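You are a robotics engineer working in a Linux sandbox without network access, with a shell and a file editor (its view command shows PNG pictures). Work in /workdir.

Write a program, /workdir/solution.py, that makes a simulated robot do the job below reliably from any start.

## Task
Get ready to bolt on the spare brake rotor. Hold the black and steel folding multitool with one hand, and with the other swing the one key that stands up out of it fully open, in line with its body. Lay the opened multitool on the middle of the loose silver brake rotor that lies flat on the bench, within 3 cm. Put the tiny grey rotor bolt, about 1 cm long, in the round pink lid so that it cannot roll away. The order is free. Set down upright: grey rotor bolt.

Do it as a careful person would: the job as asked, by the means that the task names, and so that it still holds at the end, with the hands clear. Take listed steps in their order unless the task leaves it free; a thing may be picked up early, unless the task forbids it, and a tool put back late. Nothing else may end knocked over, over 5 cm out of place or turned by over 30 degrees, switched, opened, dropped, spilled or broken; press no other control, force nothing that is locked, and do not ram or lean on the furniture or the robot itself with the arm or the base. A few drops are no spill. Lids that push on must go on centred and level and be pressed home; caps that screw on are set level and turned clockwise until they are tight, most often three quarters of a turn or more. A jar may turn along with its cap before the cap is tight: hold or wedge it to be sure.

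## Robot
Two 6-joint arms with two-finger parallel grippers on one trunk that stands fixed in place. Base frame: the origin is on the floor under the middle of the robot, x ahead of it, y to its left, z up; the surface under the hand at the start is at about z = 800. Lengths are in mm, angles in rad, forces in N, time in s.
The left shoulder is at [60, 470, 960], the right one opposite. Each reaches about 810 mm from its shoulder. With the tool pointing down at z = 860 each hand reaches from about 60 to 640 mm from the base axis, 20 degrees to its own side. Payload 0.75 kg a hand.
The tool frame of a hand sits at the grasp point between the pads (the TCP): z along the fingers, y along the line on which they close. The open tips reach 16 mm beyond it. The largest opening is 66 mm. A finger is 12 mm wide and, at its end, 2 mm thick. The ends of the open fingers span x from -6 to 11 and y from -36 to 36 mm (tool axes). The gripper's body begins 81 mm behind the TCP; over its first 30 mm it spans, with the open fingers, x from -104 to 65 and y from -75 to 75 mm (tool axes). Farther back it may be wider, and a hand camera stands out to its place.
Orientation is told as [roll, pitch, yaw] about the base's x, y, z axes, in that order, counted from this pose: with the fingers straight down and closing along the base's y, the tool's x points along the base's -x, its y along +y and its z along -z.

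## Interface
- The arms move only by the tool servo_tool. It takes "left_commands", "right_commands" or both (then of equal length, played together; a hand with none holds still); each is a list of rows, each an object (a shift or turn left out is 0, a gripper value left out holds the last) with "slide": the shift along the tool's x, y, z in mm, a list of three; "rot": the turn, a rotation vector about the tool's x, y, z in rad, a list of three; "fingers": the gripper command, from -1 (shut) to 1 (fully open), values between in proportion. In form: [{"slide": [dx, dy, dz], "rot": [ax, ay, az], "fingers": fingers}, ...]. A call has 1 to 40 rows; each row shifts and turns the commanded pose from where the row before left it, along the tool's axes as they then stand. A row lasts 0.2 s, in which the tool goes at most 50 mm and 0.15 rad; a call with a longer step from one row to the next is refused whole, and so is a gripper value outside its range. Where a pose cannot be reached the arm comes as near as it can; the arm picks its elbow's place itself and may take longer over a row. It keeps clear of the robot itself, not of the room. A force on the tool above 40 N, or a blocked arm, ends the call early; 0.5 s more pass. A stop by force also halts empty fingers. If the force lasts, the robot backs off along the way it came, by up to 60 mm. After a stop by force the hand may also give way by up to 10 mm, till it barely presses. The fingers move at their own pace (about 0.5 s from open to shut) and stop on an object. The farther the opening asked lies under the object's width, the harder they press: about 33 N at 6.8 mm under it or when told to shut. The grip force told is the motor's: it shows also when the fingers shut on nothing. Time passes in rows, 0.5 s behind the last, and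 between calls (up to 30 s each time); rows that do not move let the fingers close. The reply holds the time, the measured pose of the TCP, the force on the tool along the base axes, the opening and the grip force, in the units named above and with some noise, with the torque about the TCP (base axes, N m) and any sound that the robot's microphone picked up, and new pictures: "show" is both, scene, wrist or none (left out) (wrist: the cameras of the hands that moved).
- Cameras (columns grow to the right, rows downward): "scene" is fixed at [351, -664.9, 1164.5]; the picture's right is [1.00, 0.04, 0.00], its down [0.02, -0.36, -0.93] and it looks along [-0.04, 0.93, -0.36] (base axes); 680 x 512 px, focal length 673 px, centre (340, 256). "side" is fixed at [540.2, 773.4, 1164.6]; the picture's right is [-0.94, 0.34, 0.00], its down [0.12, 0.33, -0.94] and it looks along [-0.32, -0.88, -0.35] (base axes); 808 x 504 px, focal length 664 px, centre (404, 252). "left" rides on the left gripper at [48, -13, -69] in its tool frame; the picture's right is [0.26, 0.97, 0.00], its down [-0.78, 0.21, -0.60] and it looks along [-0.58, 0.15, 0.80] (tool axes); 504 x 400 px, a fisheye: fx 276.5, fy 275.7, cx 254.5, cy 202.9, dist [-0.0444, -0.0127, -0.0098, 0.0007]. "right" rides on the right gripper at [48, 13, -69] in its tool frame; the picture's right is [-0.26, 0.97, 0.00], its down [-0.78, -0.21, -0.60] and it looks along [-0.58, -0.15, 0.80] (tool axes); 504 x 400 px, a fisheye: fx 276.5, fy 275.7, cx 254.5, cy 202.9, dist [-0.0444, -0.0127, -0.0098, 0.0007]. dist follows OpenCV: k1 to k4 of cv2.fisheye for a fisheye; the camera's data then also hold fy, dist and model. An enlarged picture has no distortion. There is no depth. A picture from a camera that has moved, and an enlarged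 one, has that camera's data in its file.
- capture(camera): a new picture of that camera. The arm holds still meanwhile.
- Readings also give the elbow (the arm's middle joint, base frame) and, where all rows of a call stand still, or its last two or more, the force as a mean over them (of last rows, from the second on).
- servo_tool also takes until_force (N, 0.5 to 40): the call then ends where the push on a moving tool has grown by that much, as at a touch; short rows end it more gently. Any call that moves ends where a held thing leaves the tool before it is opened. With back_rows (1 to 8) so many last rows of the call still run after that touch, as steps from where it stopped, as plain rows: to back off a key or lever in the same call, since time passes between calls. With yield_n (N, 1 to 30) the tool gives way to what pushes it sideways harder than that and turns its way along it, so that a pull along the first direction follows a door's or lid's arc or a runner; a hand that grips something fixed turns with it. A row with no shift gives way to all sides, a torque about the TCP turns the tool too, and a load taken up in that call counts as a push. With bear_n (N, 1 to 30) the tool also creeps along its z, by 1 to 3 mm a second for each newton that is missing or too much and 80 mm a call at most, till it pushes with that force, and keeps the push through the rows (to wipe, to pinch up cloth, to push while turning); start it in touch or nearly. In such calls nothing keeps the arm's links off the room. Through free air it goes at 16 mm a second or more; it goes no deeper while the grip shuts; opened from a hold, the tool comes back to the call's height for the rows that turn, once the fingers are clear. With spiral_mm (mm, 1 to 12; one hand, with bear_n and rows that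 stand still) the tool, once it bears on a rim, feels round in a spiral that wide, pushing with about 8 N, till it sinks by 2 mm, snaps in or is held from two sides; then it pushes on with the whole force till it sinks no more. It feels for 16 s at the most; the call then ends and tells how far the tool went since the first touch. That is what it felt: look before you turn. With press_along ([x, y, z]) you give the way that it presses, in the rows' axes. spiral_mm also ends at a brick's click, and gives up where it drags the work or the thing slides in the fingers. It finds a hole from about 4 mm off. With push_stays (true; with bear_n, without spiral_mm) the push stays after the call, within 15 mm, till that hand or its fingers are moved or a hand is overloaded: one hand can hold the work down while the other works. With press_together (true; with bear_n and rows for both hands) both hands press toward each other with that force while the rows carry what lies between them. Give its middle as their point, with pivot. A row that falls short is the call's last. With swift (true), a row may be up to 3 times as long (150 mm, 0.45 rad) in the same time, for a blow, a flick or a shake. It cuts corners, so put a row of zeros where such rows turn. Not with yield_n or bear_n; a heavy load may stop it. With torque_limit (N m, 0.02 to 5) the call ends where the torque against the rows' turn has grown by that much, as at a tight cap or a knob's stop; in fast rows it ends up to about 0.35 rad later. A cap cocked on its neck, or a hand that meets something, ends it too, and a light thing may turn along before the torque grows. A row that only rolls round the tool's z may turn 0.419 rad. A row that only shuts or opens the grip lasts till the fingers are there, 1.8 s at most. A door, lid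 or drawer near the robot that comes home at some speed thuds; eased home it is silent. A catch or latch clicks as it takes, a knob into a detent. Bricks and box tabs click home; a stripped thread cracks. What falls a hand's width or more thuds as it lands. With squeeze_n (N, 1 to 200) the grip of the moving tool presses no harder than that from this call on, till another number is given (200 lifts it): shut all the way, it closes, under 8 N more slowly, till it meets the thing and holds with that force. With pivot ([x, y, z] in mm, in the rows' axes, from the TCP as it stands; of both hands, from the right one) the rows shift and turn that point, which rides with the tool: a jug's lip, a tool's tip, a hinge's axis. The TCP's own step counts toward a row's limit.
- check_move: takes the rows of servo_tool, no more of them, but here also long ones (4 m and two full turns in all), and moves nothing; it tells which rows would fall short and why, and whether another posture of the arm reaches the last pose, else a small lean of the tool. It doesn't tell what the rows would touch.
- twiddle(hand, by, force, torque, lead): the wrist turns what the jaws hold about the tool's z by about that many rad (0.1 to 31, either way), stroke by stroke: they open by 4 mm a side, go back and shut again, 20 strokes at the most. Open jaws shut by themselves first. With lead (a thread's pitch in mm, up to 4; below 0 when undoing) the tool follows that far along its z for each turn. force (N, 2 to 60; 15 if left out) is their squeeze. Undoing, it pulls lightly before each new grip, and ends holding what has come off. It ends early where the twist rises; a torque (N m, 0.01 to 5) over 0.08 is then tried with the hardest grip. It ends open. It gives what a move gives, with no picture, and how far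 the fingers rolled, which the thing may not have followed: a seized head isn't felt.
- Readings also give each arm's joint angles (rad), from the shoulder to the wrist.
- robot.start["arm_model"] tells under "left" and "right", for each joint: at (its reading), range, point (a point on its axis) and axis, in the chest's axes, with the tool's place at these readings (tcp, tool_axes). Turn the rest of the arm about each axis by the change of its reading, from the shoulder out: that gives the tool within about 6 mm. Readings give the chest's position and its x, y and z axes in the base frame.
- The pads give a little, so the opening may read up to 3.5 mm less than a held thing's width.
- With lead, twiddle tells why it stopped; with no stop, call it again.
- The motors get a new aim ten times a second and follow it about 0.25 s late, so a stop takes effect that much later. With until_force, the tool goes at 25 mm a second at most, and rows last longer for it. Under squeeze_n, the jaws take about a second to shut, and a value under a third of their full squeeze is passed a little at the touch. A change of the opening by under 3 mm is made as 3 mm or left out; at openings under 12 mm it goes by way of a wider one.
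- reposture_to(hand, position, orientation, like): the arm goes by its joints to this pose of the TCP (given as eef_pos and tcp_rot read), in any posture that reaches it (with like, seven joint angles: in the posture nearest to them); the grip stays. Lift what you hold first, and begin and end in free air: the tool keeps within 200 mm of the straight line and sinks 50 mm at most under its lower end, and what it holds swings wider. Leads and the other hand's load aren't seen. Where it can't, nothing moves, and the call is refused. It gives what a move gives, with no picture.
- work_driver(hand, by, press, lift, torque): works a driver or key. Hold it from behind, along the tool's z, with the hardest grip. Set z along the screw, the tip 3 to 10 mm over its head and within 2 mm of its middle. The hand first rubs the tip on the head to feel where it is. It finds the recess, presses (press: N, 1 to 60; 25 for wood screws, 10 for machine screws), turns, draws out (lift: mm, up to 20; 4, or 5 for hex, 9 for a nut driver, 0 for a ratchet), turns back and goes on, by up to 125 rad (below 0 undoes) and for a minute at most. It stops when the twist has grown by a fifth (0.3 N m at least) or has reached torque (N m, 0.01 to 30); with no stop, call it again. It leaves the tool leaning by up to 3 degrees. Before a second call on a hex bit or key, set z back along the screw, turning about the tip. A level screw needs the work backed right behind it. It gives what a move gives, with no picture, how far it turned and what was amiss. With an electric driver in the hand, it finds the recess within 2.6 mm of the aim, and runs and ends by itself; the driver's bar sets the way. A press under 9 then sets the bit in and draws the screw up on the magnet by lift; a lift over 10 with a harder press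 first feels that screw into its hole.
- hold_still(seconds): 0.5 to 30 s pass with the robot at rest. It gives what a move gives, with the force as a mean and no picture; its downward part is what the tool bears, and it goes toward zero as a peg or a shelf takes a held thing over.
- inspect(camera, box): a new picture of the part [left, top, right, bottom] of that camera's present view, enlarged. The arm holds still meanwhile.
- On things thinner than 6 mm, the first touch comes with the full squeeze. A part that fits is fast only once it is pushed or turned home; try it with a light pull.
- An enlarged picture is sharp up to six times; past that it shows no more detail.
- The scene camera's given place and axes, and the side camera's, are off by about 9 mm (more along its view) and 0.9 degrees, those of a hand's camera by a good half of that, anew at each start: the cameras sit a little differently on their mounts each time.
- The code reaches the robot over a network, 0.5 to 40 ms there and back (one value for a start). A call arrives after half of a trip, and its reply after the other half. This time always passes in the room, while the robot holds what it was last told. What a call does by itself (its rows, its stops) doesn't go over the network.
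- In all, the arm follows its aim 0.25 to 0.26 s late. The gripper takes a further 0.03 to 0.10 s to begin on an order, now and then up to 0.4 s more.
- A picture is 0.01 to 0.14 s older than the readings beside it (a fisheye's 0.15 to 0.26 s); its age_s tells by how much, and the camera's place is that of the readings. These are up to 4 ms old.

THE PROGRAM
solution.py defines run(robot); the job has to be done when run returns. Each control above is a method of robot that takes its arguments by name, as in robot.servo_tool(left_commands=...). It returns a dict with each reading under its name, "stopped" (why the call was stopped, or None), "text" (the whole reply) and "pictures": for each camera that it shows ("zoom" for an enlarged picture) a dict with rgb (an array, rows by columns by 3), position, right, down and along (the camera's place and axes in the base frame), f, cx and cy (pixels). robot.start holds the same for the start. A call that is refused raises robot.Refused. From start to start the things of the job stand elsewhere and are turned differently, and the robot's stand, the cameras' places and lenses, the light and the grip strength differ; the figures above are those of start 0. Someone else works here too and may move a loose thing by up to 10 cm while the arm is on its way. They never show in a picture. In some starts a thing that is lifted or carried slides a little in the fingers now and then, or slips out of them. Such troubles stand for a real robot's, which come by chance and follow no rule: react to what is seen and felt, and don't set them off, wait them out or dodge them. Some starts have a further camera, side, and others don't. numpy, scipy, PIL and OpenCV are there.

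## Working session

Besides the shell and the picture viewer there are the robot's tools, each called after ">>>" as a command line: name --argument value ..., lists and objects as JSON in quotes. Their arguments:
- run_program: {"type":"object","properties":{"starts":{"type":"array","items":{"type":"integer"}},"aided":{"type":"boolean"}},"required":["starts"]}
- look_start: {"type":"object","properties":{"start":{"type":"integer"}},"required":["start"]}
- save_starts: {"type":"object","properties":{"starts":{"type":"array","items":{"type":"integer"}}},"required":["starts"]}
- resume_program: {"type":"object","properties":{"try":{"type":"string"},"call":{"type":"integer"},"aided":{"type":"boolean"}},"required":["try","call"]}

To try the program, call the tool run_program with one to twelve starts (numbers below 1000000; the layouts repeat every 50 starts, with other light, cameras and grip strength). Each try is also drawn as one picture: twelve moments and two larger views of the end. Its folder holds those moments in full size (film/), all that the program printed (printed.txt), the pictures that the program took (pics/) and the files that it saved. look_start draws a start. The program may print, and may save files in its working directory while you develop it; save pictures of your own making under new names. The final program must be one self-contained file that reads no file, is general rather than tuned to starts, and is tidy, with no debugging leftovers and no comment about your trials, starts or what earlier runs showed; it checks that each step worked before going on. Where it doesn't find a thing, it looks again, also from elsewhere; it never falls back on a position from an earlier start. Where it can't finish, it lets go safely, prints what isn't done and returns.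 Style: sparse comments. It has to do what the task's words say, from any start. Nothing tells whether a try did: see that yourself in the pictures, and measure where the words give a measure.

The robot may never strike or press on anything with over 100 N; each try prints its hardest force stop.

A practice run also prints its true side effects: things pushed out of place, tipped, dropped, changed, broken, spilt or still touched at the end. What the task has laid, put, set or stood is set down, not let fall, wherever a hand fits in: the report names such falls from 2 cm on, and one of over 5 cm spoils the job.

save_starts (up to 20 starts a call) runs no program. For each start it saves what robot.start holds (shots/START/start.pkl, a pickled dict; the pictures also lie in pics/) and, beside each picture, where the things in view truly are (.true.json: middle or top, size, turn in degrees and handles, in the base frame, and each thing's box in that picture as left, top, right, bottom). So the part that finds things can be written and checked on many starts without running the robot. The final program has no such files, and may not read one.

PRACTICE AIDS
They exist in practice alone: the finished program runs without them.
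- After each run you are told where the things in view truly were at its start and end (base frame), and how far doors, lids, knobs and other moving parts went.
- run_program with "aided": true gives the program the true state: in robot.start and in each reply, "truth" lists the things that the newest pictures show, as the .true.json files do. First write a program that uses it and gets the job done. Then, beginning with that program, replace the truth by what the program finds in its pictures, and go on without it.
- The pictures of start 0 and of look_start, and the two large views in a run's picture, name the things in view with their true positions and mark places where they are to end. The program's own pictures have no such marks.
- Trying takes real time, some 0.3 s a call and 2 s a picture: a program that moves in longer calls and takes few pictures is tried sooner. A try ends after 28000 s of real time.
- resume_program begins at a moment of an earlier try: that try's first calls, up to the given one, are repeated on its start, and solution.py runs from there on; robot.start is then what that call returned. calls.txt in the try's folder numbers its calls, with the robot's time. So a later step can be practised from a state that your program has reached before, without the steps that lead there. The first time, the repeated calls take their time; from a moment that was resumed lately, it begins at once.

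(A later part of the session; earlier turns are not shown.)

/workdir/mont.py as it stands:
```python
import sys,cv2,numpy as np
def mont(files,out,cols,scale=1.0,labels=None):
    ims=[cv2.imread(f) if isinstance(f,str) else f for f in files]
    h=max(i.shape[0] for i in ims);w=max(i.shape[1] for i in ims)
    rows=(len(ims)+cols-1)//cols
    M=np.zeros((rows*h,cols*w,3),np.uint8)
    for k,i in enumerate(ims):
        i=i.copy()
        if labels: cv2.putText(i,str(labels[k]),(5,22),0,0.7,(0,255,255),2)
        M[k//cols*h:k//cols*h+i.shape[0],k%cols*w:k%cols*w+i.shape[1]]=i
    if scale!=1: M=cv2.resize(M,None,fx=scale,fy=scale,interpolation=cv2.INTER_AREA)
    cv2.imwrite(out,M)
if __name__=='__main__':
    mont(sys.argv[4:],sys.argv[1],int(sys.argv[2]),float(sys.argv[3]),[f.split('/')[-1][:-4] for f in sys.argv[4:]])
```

```bash
cd /workdir && ls -la . src runs | head -100 && cat src/a_geom.py && cat devlib.py
```

```text
.:
total 148
drwxr-xr-x  8 agent agent  4096 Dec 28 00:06 .
drwxr-xr-x 22 root  root   4096 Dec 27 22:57 ..
-rw-r--r--  1 agent agent 14042 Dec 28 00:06 _dev.py
-rw-r--r--  1 agent agent  1229 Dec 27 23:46 devlib.py
-rw-r--r--  1 agent agent   503 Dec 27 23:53 fing.pkl
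-rw-r--r--  1 agent agent 25318 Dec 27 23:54 kin.pkl
-rw-r--r--  1 agent agent   733 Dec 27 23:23 mont.py
-rw-r--r--  1 agent agent  2781 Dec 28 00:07 o1.txt
-rw-r--r--  1 agent agent  2779 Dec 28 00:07 o2.txt
drwxr-xr-x  2 agent agent  4096 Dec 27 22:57 pics
drwxr-xr-x 10 agent agent  4096 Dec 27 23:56 runs
drwxr-xr-x 52 agent agent  4096 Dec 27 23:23 shots
-rw-r--r--  1 agent agent 16176 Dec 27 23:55 solution.py
drwxr-xr-x  2 agent agent  4096 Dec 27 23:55 src
drwxr-xr-x  3 agent agent  4096 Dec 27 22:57 start0
-rw-r--r--  1 agent agent   894 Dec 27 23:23 summ.py
-rw-r--r--  1 agent agent   893 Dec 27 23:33 t1.py
-rw-r--r--  1 agent agent   752 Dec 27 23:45 t2.py
-rw-r--r--  1 agent agent   995 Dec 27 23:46 t3.py
-rw-r--r--  1 agent agent  2086 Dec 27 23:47 t4.py
-rw-r--r--  1 agent agent  2549 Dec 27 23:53 t5.py
-rw-r--r--  1 agent agent  1581 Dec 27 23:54 t6.py
-rw-r--r--  1 agent agent   623 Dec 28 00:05 t7.py
-rw-r--r--  1 agent agent  1749 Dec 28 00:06 t8.py
drwxr-xr-x  2 agent agent  4096 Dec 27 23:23 v

runs:
total 40
drwxr-xr-x 10 agent agent 4096 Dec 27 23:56 .
drwxr-xr-x  8 agent agent 4096 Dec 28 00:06 ..
drwxr-xr-x  4 agent agent 4096 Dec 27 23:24 004_start0
drwxr-xr-x  4 agent agent 4096 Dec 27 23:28 005_start0
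drwxr-xr-x  4 agent agent 4096 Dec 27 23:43 006_start0
drwxr-xr-x  4 agent agent 4096 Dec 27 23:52 007_start0
drwxr-xr-x  4 agent agent 4096 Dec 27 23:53 007_start13
drwxr-xr-x  4 agent agent 4096 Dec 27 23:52 007_start49
drwxr-xr-x  4 agent agent 4096 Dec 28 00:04 008_start1
drwxr-xr-x  4 agent agent 4096 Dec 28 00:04 008_start2

src:
total 60
drwxr-xr-x 2 agent agent  4096 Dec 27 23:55 .
drwxr-xr-x 8 agent agent  4096 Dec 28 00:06 ..
-rw-r--r-- 1 agent agent  1190 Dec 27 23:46 a_geom.py
-rw-r--r-- 1 agent agent 12852 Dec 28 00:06 b_view.py
-rw-r--r-- 1 agent agent  1027 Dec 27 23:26 e1.py
-rw-r--r-- 1 agent agent  1063 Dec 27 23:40 e2.py
-rw-r--r-- 1 agent agent  1332 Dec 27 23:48 e3.py
-rw-r--r-- 1 agent agent   961 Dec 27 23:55 e4.py
-rw-r--r-- 1 agent agent  4111 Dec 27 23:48 x_arm.py
-rw-r--r-- 1 agent agent  2325 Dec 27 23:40 x_base.py
-rw-r--r-- 1 agent agent   917 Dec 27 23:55 x_kin.py
import cv2
import numpy as np
from scipy.spatial.transform import Rotation

BENCH = 800.0
UP = np.array([0.0, 0.0, 1.0])
TOOL_DOWN = np.diag([-1.0, 1.0, -1.0])
rad = np.radians
norm = np.linalg.norm


def turn(vector):
    return Rotation.from_rotvec(vector).as_matrix()


def turn_of(matrix):
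    return Rotation.from_matrix(matrix).as_rotvec()


def unit(vector):
    return np.asarray(vector, float) / norm(vector)


def heading(angle):
    return np.array([np.cos(angle), np.sin(angle), 0.0])


class Pose:
    def __init__(self, p=(0, 0, 0), R=np.eye(3)):
        self.p, self.R = np.array(p, float), np.array(R, float)

    def __call__(self, points):
        return np.asarray(points, float) @ self.R.T + self.p

    def __matmul__(self, other):
        return Pose(self(other.p), self.R @ other.R)

    def inverse(self):
        return Pose(-self.R.T @ self.p, self.R.T)

    def moved(self, shift):
        return Pose(self.p + shift, self.R)

    @property
    def yaw(self):
        return np.arctan2(self.R[1, 0], self.R[0, 0])

    @property
    def tilt(self):
        return np.arccos(np.clip(self.R[2, 2], -1, 1))


def flat(p, yaw=0.0):
    return Pose(p, turn(UP * yaw))
import pickle,numpy as np,sys,cv2,json,glob
from mont import mont
np.set_printoptions(precision=2,suppress=True,linewidth=200)
def start(s): return pickle.load(open(f'/workdir/shots/{s}/start.pkl','rb'))
def truth(s):
    T={}
    for f in glob.glob(f'/workdir/shots/{s}/pics/*.true.json'):
        for t in json.load(open(f))['things']: T[t['name']]=t
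    return T
def loadpic(f):
    f=f[:-4] if f.endswith('.png') else f
    p=json.load(open(f+'.json'))
    for k in ('position','right','down','along','dist'):
        if k in p: p[k]=np.array(p[k],float)
    p['rgb']=cv2.imread(f+'.png')[:,:,::-1].copy()
    return p
def load(*names):
    src=''.join(open(f'/workdir/src/{n}.py').read() for n in names)
    open('/workdir/_dev.py','w').write(src)
def overlay(M,view,parts,k=2,crop=True,ground=0):
    pts,n,st=M.edges(view,parts,ground)
    im=cv2.resize((255*(view.rgb[...,::-1]/255.)**0.7).astype('u1'),None,fx=k,fy=k,interpolation=cv2.INTER_CUBIC)
    uv=(view.project(pts)+0.5)*k-0.5
    for u,v in uv: cv2.circle(im,(int(u*8),int(v*8)),6,(0,255,0),-1,cv2.LINE_AA,3)
    if crop and len(uv):
        a=np.maximum(uv.min(0)-25,0).astype(int);b=(uv.max(0)+25).astype(int)
        im=im[a[1]:b[1],a[0]:b[0]]
    return im
```

```bash
cd /workdir && cat src/b_view.py
```

```text
# ---------------------------------------------------------------- pictures

class View:
    """A picture with its camera."""

    def __init__(self, data, camera=None):
        self.rgb = data["rgb"]
        self.h, self.w = self.rgb.shape[:2]
        self.camera = camera or Pose(data["position"], np.transpose([data["right"], data["down"], data["along"]]))
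        self.f = np.array([data["f"], data.get("fy", data["f"])], float)
        self.centre = np.array([data["cx"], data["cy"]], float) - 0.5
        self.dist = data["dist"] if data.get("model") == "fisheye" else None
        r, g, b = np.moveaxis(np.log(self.rgb.astype(np.float32) + 8), -1, 0)
        self.tones = np.dstack([(r + g + b) / 3, b - r, r + b - 2 * g])  # light, grey, pink
        self.smooth = cv2.GaussianBlur(self.tones, (0, 0), 0.8)

    @property
    def eye(self):
        return self.camera.p

    def project(self, points):
        c = (np.asarray(points, float) - self.eye) @ self.camera.R
        if self.dist is None:
            return self.centre + self.f * c[..., :2] / np.maximum(c[..., 2:], 1.0)
        r = np.maximum(norm(c[..., :2], axis=-1, keepdims=True), 1e-9)
        angle = np.minimum(np.arctan2(r, c[..., 2:]), 1.3)
        bent = angle * (1 + sum(k * angle ** (2 * i + 2) for i, k in enumerate(self.dist)))
        return self.centre + self.f * c[..., :2] * bent / r

    def ray(self, pixel):
        d = (np.asarray(pixel, float) - self.centre) / self.f
        if self.dist is not None:
            d = cv2.fisheye.undistortPoints(d.reshape(1, 1, 2), np.eye(3), np.array(self.dist, float)).ravel()
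        return self.camera.R @ unit(np.append(d, 1.0))

    def inside(self, pixels, margin=2):
        u, v = pixels[..., 0], pixels[..., 1]
        ok = (u > margin) & (v > margin) & (u < self.w - 1 - margin) & (v < self.h - 1 - margin)
        if self.dist is not None:
            ok &= norm((pixels - self.centre) / self.f, axis=-1) < 0.9
        return ok

    def scale(self, point):
        """Pixels for a millimetre at that point."""
        d = np.asarray(point, float) - self.eye
        return self.f[0] / (norm(d) if self.dist is not None else max(d @ self.camera.R[:, 2], 1.0))


def sample(image, pixels, mode=cv2.INTER_LINEAR):
    pixels = np.asarray(pixels, np.float32)
    grid = pixels.reshape(len(pixels), -1, 2)
    out = cv2.remap(image, grid, None, mode, borderMode=cv2.BORDER_REPLICATE)
    return out.reshape(pixels.shape[:-1] + image.shape[2:])


# ---------------------------------------------------------------- shapes, as lists of convex parts

WOOD, BLACK, STEEL, GREY, PINK, HIDDEN = range(6)
TONES = np.array([[0, 0, 0], [-0.8, 0.55, 0.1], [0.3, 0.45, 0.05], [0, 0.55, 0.1], [-0.2, 0.15, 1.1], [0, 0, 0]],
                 np.float32)
TONE_WEIGHT = np.array([1.0, 2.5, 1.5], np.float32)


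def ring(centre, axis, radius, n=20):
    axis = unit(axis)
    u = unit(np.cross(axis, UP if abs(axis[2]) < 0.9 else [1.0, 0, 0]))
    a = np.linspace(0, 2 * np.pi, n, endpoint=False)[:, None]
    return np.asarray(centre, float) + radius * (np.cos(a) * u + np.sin(a) * np.cross(axis, u))


def rod(a, b, radius, n=20):
    axis = np.subtract(b, a)
    return np.vstack([ring(a, axis, radius, n), ring(b, axis, radius, n)])


def block(xs, ys, zs):
    return np.array([[x, y, z] for x in xs for y in ys for z in zs], float)


# The multitool's frame: x toward the hinge of the standing key, z up, origin in the middle of the body.
HINGE = np.array([31.0, 8.1, 0.0])
KEY_LENGTH = 50.0


def key_way(angle):
    return np.array([-np.cos(angle), 0.0, np.sin(angle)])


def key_part(angle):
    return rod(HINGE + 6 * key_way(angle), HINGE + KEY_LENGTH * key_way(angle), 2.2, 10), STEEL


def multitool_parts(angle=None):
    parts = []
    for side in (-1, 1):
        ys = (side * 16.6, side * 19.5)
        parts += [(block((x, x + 13.5), ys, (-5.8, 5.8)), BLACK) for x in np.arange(-27, 27, 13.5)]
        for x in (-31, 31):
            parts.append((rod([x, ys[0], 0], [x, ys[1], 0], 7.0), BLACK))
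            parts.append((rod([x, ys[1], 0], [x, side * 20.9, 0], 4.2), STEEL))
    for slot, radius in enumerate((1.65, 2.2, 2.25, 2.75, None, 1.35)):
        y, x = 5.4 * slot - 13.5, -31 if slot % 2 else 31
        parts.append((rod([x, y - 2.3, 0], [x, y + 2.3, 0], 5.9), STEEL))
        parts.append((rod([-x, y - 2.5, 0], [-x, y + 2.5, 0], 4.0), BLACK))
        if radius:
            ends = np.sign(x) * np.linspace(25, -18, 4)
            parts += [(rod([a, y, 0], [b, y, 0], radius, 8), STEEL) for a, b in zip(ends, ends[1:])]
    return parts + ([] if angle is None else [key_part(angle)])


# The other things have their origin on the bench.
LID_RADIUS, LID_RIM, LID_FLOOR, ROTOR_RADIUS, ROTOR_TOP = 97.5, 12.0, 2.0, 80.0, 2.0
LID = [(rod(0 * UP, LID_RIM * UP, LID_RADIUS, 72), PINK)]
ROTOR = [(rod(0 * UP, ROTOR_TOP * UP, ROTOR_RADIUS, 72), GREY), (ring(2.0 * UP, UP, 64, 48), WOOD),
         (ring(2.1 * UP, UP, 25), GREY), (ring(2.2 * UP, UP, 17), WOOD)]
BOLT = [(rod(0 * UP, 7.5 * UP, 2.3), GREY),
        (np.vstack([ring(z * UP, UP, r, 24) for z, r in ((7.2, 3.6), (7.8, 4.3), (8.6, 4.5), (9.6, 4.2), (10.4, 3.5), (10.9, 2.6))]), GREY),
        (ring(11 * UP, UP, 1.8, 12), BLACK)]


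def finger_tips(width, length=22.0):
    """In the hand's frame, whose origin lies midway between the fingers' ends."""
    end = block((-4.85, 4.85), (0, 1.7), (0,))
    back = block((-4.85 - 0.364 * length, 4.85 + 0.171 * length), (0.102 * length, 1.7 + 0.514 * length), (-length,))
    finger = np.vstack([end, back]) + [0, width / 2 - 0.2, 0]
    return [(finger * [1, side, 1], BLACK) for side in (-1, 1)]


def placed(parts, pose):
    return [(pose(points), stuff) for points, stuff in parts]


def paint(parts, eye, project, shape):
    """Index of the nearest part at each pixel (-1: none), and each part's outline."""
    index = np.full(shape, -1, np.int16)
    hulls = {}
    for i in np.argsort([-norm(points.mean(0) - eye) for points, _ in parts]):
        pixels = np.clip(project(parts[i][0]), -3000, 3000)
        hulls[i] = cv2.convexHull(pixels.astype(np.float32), returnPoints=False).ravel()
        cv2.fillConvexPoly(index, np.round(pixels[hulls[i]] * 8).astype(np.int32), int(i), shift=3)
    return index, hulls


def edges(view, parts, ground=WOOD, spacing=3.0):
    """Visible borders between unlike stuffs: points in space, outward normals in the picture, tone steps."""
    index, hulls = paint(parts, view.eye, view.project, (view.h, view.w))
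    stuffs = np.array([stuff for _, stuff in parts] + [ground])
    points, ahead, owner = [], [], []
    for i, hull in hulls.items():
        loop = parts[i][0][np.append(hull, hull[0])]
        run = np.append(0, np.cumsum(norm(np.diff(view.project(loop), axis=0), axis=1)))
        if stuffs[i] == HIDDEN or not spacing < run[-1] < 20000:
            continue
        at = np.arange(spacing / 2, run[-1], spacing)
        points.append(np.stack([np.interp(at, run, c) for c in loop.T], -1))
        ahead.append(np.stack([np.interp(at + 0.2, run, c) for c in loop.T], -1))
        owner.append(np.full(len(at), i))
    if not points:
        return np.zeros((0, 3)), np.zeros((0, 2)), np.zeros((0, 3))
    points, owner = np.vstack(points), np.concatenate(owner)
    pixels = view.project(points)
    along = view.project(np.vstack(ahead)) - pixels
    normals = along[:, ::-1] * [1, -1] / np.maximum(norm(along, axis=1, keepdims=True), 1e-9)
    inner = sample(index, pixels - normals, cv2.INTER_NEAREST)
    outer = stuffs[sample(index, pixels + 2.5 * normals, cv2.INTER_NEAREST)]
    keep = view.inside(pixels, 4) & (inner == owner) & (outer != stuffs[owner]) & (outer != HIDDEN)
    return points[keep], normals[keep], (TONES[outer] - TONES[stuffs[owner]])[keep]


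def match_edges(view, points, normals, steps, reach):
    """Offset of the best fitting tone step along each normal, and its strength (1: as expected)."""
    offsets = np.arange(-reach - 2, reach + 3)
    profile = sample(view.smooth, view.project(points)[:, None] + offsets[:, None] * normals[:, None])
    weights = steps * TONE_WEIGHT ** 2
    profile = np.einsum("nkc,nc->nk", profile, weights / np.sum(weights * steps, 1, keepdims=True))
    rise = profile[:, 2:] - profile[:, :-2]
    favour = np.exp(-0.5 * (offsets[2:-2] / (0.8 * reach)) ** 2)
    best = np.argmax(np.minimum(rise[:, 1:-1], 0.8) * favour + 0.01 * rise[:, 1:-1], 1) + 1
    a, b, c = (rise[np.arange(len(best)), best + k] for k in (-1, 0, 1))
    fine = np.clip(0.5 * (c - a) / np.maximum(2 * b - a - c, 1e-3), -1, 1)
    return offsets[best + 1] + fine, 2 * b


def fit(view, parts, pose, freedom, reaches=(8, 5, 3, 2, 2), hidden=(), ground=WOOD):
    """Moves the shape onto the picture's edges. freedom: expected error of x, y, z and of three turns.
    Returns the pose and the share of its edges that were found."""
    first, freedom, share = pose, np.array(freedom, float), 0.0
    for reach in reaches:
        points, normals, steps = edges(view, placed(parts, pose) + list(hidden), ground)
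        if len(points) < 12:
            return pose, 0.0
        offset, strength = match_edges(view, points, normals, steps, reach)
        arm, pixels = points - pose.p, view.project(points)
        moves = [*np.eye(3), *(np.cross(axis, arm) for axis in np.eye(3))]
        slope = np.stack([np.sum((view.project(points + 0.01 * m) - pixels) * normals, 1) for m in moves], 1) * 100
        gone = np.append(pose.p - first.p, turn_of(pose.R @ first.R.T))
        step = np.zeros(6)
        for spread in (reach, reach / 2, reach / 3, reach / 4):
            miss = offset - slope @ step
            weight = np.clip(strength, 0, 1) / (1 + (miss / max(spread, 0.7)) ** 2) ** 2 / max(reach, 3)
            step = np.linalg.solve(slope.T @ (slope * weight[:, None]) + np.diag(freedom ** -2.0),
                                   slope.T @ (offset * weight) - gone / freedom ** 2)
        pose = Pose(pose.p + step[:3], turn(step[3:]) @ pose.R)
        share = np.mean((np.abs(offset - slope @ step) < 1.5) & (strength > 0.3))
    return pose, share


def search(view, parts, centre, radius, yaws, cell, hidden=(), count=1):
    """Likely poses of a shape on the bench within radius of centre, as (score, pose), from a view from above."""
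    corners = np.vstack([points for points, _ in parts])
    level = centre[2] + corners[:, 2].mean()

    def from_above(points):
        return (view.eye + (points - view.eye) * (level - view.eye[2]) / (points[:, 2:] - view.eye[2]) - centre)[:, :2] / cell

    shapes = [placed(parts, flat(centre, yaw)) for yaw in yaws]
    outlines = [from_above(np.vstack([points for points, _ in shape])) for shape in shapes]
    rim = np.ceil(np.abs(np.vstack(outlines)).max(0)).astype(int) + 5
    span = rim + int(radius / cell)
    xs, ys = np.meshgrid(*(centre[k] + cell * np.arange(-span[k], span[k] + 1) for k in (0, 1)))
    pixels = view.project(np.dstack([xs, ys, np.full(xs.shape, level)]))
    seen = view.inside(pixels)
    if hidden:
        seen &= sample(paint(hidden, view.eye, view.project, (view.h, view.w))[0], pixels, cv2.INTER_NEAREST) < 0
    if seen.sum() < 50:
        return []
    image = sample(cv2.GaussianBlur(view.tones, (0, 0), max(0.3, 0.3 * cell * view.scale(centre))), pixels)
    image = np.where(seen[..., None], image - np.median(image[seen], 0), 0).astype(np.float32)
    image = cv2.GaussianBlur(image * TONE_WEIGHT, (0, 0), 1.0)
    tones = TONES[[stuff for _, stuff in parts] + [WOOD]] * TONE_WEIGHT
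    scores = []
    for shape, outline in zip(shapes, outlines):
        low, high = np.floor(outline.min(0)).astype(int) - 4, np.ceil(outline.max(0)).astype(int) + 4
        index, _ = paint(shape, view.eye, lambda points: from_above(points) - low, (high - low + 1)[::-1])
        pattern = cv2.GaussianBlur(tones[index], (0, 0), 1.0)
        (left, top), (right, bottom) = rim + low, 2 * span - rim + high + 1
        area = image[top:bottom, left:right]
        gain = cv2.matchTemplate(area, pattern, cv2.TM_CCOEFF) / np.sum((pattern - pattern.mean((0, 1))) ** 2)
        scores.append(np.clip(gain / 0.7, 0, 1) * cv2.matchTemplate(area, pattern, cv2.TM_CCOEFF_NORMED))
    best, turned = np.max(scores, 0), np.argmax(scores, 0)
    found = []
    for _ in range(count):
        row, column = np.unravel_index(np.argmax(best), best.shape)
        shift = cell * (np.array([column, row]) - int(radius / cell))
        found.append((best[row, column], flat(centre + np.append(shift, 0), yaws[turned[row, column]])))
        cv2.circle(best, (int(column), int(row)), int(rim.min()), 0, -1)
    return found


def levelled(pose, height):
    """The correction of the world that lays this pose flat at that height."""
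    lean = turn(np.cross(pose.R[:, 2], UP))
    return Pose(np.append(pose.p[:2], height) - lean @ pose.p, lean)
```

```bash
cd /workdir && cat src/x_base.py src/x_arm.py src/x_kin.py src/e4.py; cat t8.py
```

```text
import numpy as np, cv2, pickle
from scipy.spatial.transform import Rotation as Rot
np.set_printoptions(precision=2,suppress=True,linewidth=200)
R0=np.diag([-1.,1,-1])
def rpy2R(r): return Rot.from_euler('xyz',r).as_matrix()@R0
def R2rpy(R): return Rot.from_matrix(R@R0).as_euler('xyz')
def rv(R): return Rot.from_matrix(R).as_rotvec()
def ex(v): return Rot.from_rotvec(v).as_matrix()
class Arm:
    def __init__(s,robot,name):
        s.robot=robot;s.name=name;s.read(robot.start);s.cp=s.p.copy();s.cR=s.R.copy()
    def read(s,r):
        s.r=r;s.p=np.array(r[s.name+'_eef_pos']);s.R=rpy2R(r[s.name+'_tcp_rot']);s.F=np.array(r[s.name+'_contact_force']);s.w=r[s.name+'_gripper_width']
    def rows(s,p,R,v=30,w=0.12,f=None):
        p=np.array(p,float);d=p-s.cp;a=rv(s.cR.T@R)
        n=int(max(1,np.ceil(np.linalg.norm(d)/v),np.ceil(np.linalg.norm(a)/w)))
        out=[];Rc=s.cR
        for i in range(n):
            row={'slide':(Rc.T@d/n).tolist(),'rot':(a/n).tolist()}
            if f is not None: row['fingers']=f
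            out.append(row);Rc=Rc@ex(a/n)
        s.cp=p;s.cR=R
        return out
    def send(s,rows,**k):
        r=s.robot.servo_tool(**{s.name+'_commands':rows},**k);s.read(r)
        print(s.name,'t',r['time_s'],'cmd',s.cp,'err',s.p-s.cp,'rot',np.degrees(rv(s.R@s.cR.T)),'F',s.F,'w',s.w,r[s.name+'_finger_force'],r['stopped'])
        return r
    def go(s,p,R=None,v=30,w=0.12,f=None,**k):
        return s.send(s.rows(p,s.cR if R is None else R,v,w,f),**k)
def proj(p,X):
    d=np.atleast_2d(X)-p['position'];c=np.stack([d@p['right'],d@p['down'],d@p['along']],-1)
    if p.get('model')!='fisheye':
        return np.stack([p['cx']+p['f']*c[:,0]/c[:,2],p['cy']+p['f']*c[:,1]/c[:,2]],-1)
    r=np.hypot(c[:,0],c[:,1]);th=np.arctan2(r,c[:,2]);k=p['dist']
    td=th*(1+k[0]*th**2+k[1]*th**4+k[2]*th**6+k[3]*th**8)
    return np.stack([p['cx']+p['f']*td*c[:,0]/r,p['cy']+p['fy']*td*c[:,1]/r],-1)
def zoom(robot,cam,p,X,rad):
    u,v=proj(p,X)[0];h=p['f']*rad/np.linalg.norm(np.array(X)-p['position'])
    H,W=p['rgb'].shape[:2];w=h*W/H
    u=np.clip(u,w,W-w);v=np.clip(v,h,H-h)
    return robot.inspect(camera=cam,box=[int(u-w),int(v-h),int(u+w),int(v+h)])['pictures']['zoom']
def toolR(yaw,tilt):
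    "tilt>0: fingers point toward the big bracket's side"
    return rpy2R([0,0,yaw])@ex([0,-tilt,0])

np.set_printoptions(precision=1,suppress=True,linewidth=200)
import pickle
def wrap(a):
    return (a + np.pi) % (2 * np.pi) - np.pi

def tool_axes(yaw, tilt=0.0):
    """Fingers down, then leant by tilt toward the heading yaw, which is the side of the big bracket."""
    return turn(UP * yaw) @ TOOL_DOWN @ turn([0, -tilt, 0])

class Arm:
    def __init__(self, robot, name):
        self.robot, self.name = robot, name
        model = robot.start["arm_model"][name]
        shoulder, elbow, wrist, tcp = (np.array(p) for p in (*np.array(model["point"])[[1, 3, 5]], model["tcp"]))
        self.shoulder = shoulder + robot.start["chest position"]
        self.links = norm(elbow - shoulder), norm(wrist - elbow), norm(tcp - wrist)
        self.read(robot.start)
        self.aim = self.pose
        self.full = View(robot.start['pictures'][name])
        self.mount = self.pose.inverse() @ Pose(self.full.eye, self.full.axes.T)

    def read(self, reply):
        self.reply = reply
        axes = Rotation.from_euler("xyz", reply[self.name + "_tcp_rot"]).as_matrix() @ TOOL_DOWN
        self.pose = Pose(reply[self.name + "_eef_pos"], axes)
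        self.width = reply[self.name + "_gripper_width"]
        self.force = np.array(reply[self.name + "_contact_force"])

    def posture(self, pose):
        upper, fore, hand = self.links
        z = pose.R[:, 2]
        span = pose.p - hand * z - self.shoulder
        reach = norm(span)
        side = unit(np.cross(UP, span))
        bend = np.arccos(np.clip((fore ** 2 + reach ** 2 - upper ** 2) / (2 * fore * reach), -1, 1))
        forearm = turn(side * bend) @ unit(span)
        axis = unit(np.cross(forearm, z))
        twist = np.arctan2(np.cross(side, axis) @ forearm, side @ axis)
        roll = np.arctan2(np.cross(axis, pose.R[:, 1]) @ z, axis @ pose.R[:, 1])
        return reach, twist, np.arccos(np.clip(forearm @ z, -1, 1)), roll

    def split(self, pose):
        lean = np.cross(-UP, pose.R[:, 2])
        lean *= np.arccos(np.clip(-pose.R[2, 2], -1, 1)) / max(norm(lean), 1e-9)
        ahead = np.arctan2(*(pose.p - self.shoulder)[1::-1])
        yaw = Pose(pose.p, turn(-lean) @ pose.R @ TOOL_DOWN).yaw
        return np.array([*pose.p, *lean, ahead + wrap(yaw - ahead)])

    def path(self, goal, speed=30.0):
        a, b = self.split(self.aim), self.split(goal)
        n = int(max(1, np.ceil(norm((b - a)[:3]) / speed), np.ceil(norm((b - a)[3:]) / 0.12)))
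        return [Pose(s[:3], turn(s[3:6]) @ tool_axes(s[6])) for s in np.linspace(a, b, n + 1)[1:]]

    def follow(self, poses, opening=None, **options):
        for i in range(0, len(poses), 40):
            rows = []
            for pose in poses[i:i + 40]:
                step = self.aim.inverse() @ pose
                rows.append({"slide": step.p.tolist(), "rot": turn_of(step.R).tolist()})
                if opening is not None:
                    rows[-1]["fingers"] = opening / 33.0 - 1
                self.aim = pose
            self.read(self.robot.servo_tool(**{self.name + "_commands": rows}, **options))
            r=self.reply
            print(self.name[0],r['time_s'],'aim',self.aim.p,'err',self.pose.p-self.aim.p,np.degrees(turn_of(self.pose.R@self.aim.R.T)),'F',self.force,'w',self.width,r[self.name+'_finger_force'],r['stopped'] or '')
            extra=[l for l in r['text'].split('\n') if not l.startswith(('left_','right_','chest','time_s','left joints','right joints'))]
            if extra: print('    ',extra)
            if self.reply["stopped"]:
                self.aim = self.pose
                break
        return self.reply

    def go(self, goal, speed=30.0, **options):
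        return self.follow(self.path(goal, speed), **options)

    def hold(self,n=2,**o):
        return self.follow([self.aim]*n,**o)

    def zoom(self, point, radius):
        v=self.full;cam=self.pose@self.mount
        v.eye,v.axes=cam.p,cam.R.T
        u=v.project(point);h=np.clip(v.scale(point)*radius,25,190)
        u=np.clip(u,h,[v.w-h,v.h-h])
        return self.robot.inspect(camera=self.name,box=[int(x) for x in (*(u-h),*(u+h))])['pictures']['zoom']

def ik(self, pose):
    upper, fore, hand = self.links
    span = pose.p - hand * pose.R[:, 2] - self.shoulder
    reach = min(norm(span), upper + fore - 1)
    swing = np.arctan2(span[1], span[0])
    lift = np.arcsin(span[2] / norm(span)) + np.arccos((upper ** 2 + reach ** 2 - fore ** 2) / (2 * upper * reach))
    elbow = np.arccos((reach ** 2 - upper ** 2 - fore ** 2) / (2 * upper * fore))
    forearm = turn(UP * swing) @ turn([0, elbow - lift, 0])
    wrist = Rotation.from_matrix(forearm.T @ pose.R @ TOOL_ON_ARM.T).as_euler("XYX")
    return np.array([swing, lift, elbow, *wrist])
def fk(self, q):
    upper, fore, hand = self.links
    a = turn(UP * q[0]) @ turn([0, -q[1], 0])
    b = a @ turn([0, q[2], 0])
    R = b @ Rotation.from_euler("XYX", q[3:]).as_matrix() @ TOOL_ON_ARM
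    return Pose(self.shoulder + upper * a[:, 0] + fore * b[:, 0] + hand * R[:, 2], R)
TOOL_ON_ARM = turn([0, np.pi / 2, 0])
import builtins
def print(*a): builtins.print(*a,file=open('log.txt','a'))
def run(robot):
    A={h:Arm(robot,h) for h in ('left','right')}
    log=[];rng=np.random.default_rng(1)
    park={'left':Pose([330,430,960],tool_axes(0)),'right':Pose([330,-430,960],tool_axes(0))}
    for h in A: A[h].go(park[h])
    for h,a in A.items():
        s=1 if h=='left' else -1
        for c,tilt in (([350,s*250,900],0),([470,s*100,900],0.3),([520,s*30,910],0.6)):
            az=np.arctan2(*(c-a.shoulder)[1::-1])
            a.go(Pose(c,tool_axes(az+0.3,tilt)))
            q0=ik(a,a.aim)
            for i in range(14):
                q=q0+rng.choice([-1,1],6)*rng.uniform(0.01,0.05,6)*[1,.6,1,1,1,1]
                before=ik(a,a.pose)
                a.go(fk(a,q));q1=ik(a,a.pose);F=a.force
                a.hold(3)
                log.append((h,before,q,q1,ik(a,a.pose),F,a.reply[h+'_joint angles']))
        a.go(park[h])
    pickle.dump(log,open('log.pkl','wb'))
from devlib import *
load('a_geom','b_view')
import _dev as M
from _dev import *
import time
np.set_printoptions(precision=0)
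MT=multitool_parts()
def sweep(v,parts,z,yaws,cell,step,count=1):
    out=[]
    for x in np.arange(220+step/2,700,step):
        for y in np.arange(-480+step/2,480,step):
            c=np.array([x,y,z])
            if v.inside(v.project(c),-60): out+=search(v,parts,c,step/2+cell,yaws,cell,count=count)
    return sorted(out,key=lambda f:-f[0])
def distinct(fs,d):
    o=[]
    for f in fs:
        if all(norm(f[1].p-g[1].p)>d for g in o): o.append(f)
    return o
for s in range(int(sys.argv[1]),int(sys.argv[2])):
    d=start(s);T=truth(s)
    for cam in ('scene',):
        t=time.time()
        v=View(d['pictures'][cam])
        f=distinct(sweep(v,LID,800,[0],4,240),120)
        P,sh=fit(v,LID,f[0][1],[50,50,30,.03,.03,.001],(16,12,8,5,3,2,2))
        C=levelled(P,800);v.camera=C@v.camera;P=C@P
        e0=(P.p-T['pink tub lid']['centre'])[:2]
        o=f'{s} L {f[0][0]:.2f}/{f[1][0]:.2f} {sh:.2f} {e0}'
        f=distinct(sweep(v,ROTOR,800,[0],3,240),100)
        o+=f' R {f[0][0]:.2f}/{f[1][0]:.2f} {(f[0][1].p-T["slotted brake rotor"]["centre"])[:2]-e0}'
        f=distinct(sweep(v,MT,807,rad(np.arange(0,180,15)),2,160),60)
        o+=f' M {f[0][0]:.2f}/{f[1][0]:.2f} {(f[0][1].p-T["folding multitool"]["centre"])[:2]-e0} {np.degrees(f[0][1].yaw):.0f}'
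        f=distinct(sweep(v,BOLT,800,[0],1.2,120,3),15)
        k=[i for i,g in enumerate(f) if norm((g[1].p-T['spare bolt']['centre'])[:2]-e0)<15]
        o+=f' B rank {k[:1]} {f[k[0]][0] if k else 0:.2f}/{f[0 if k[:1]!=[0] else 1][0]:.2f} {(f[k[0]][1].p-T["spare bolt"]["centre"])[:2]-e0 if k else 0}'
        print(o,f'{time.time()-t:.1f}s',flush=True)
```

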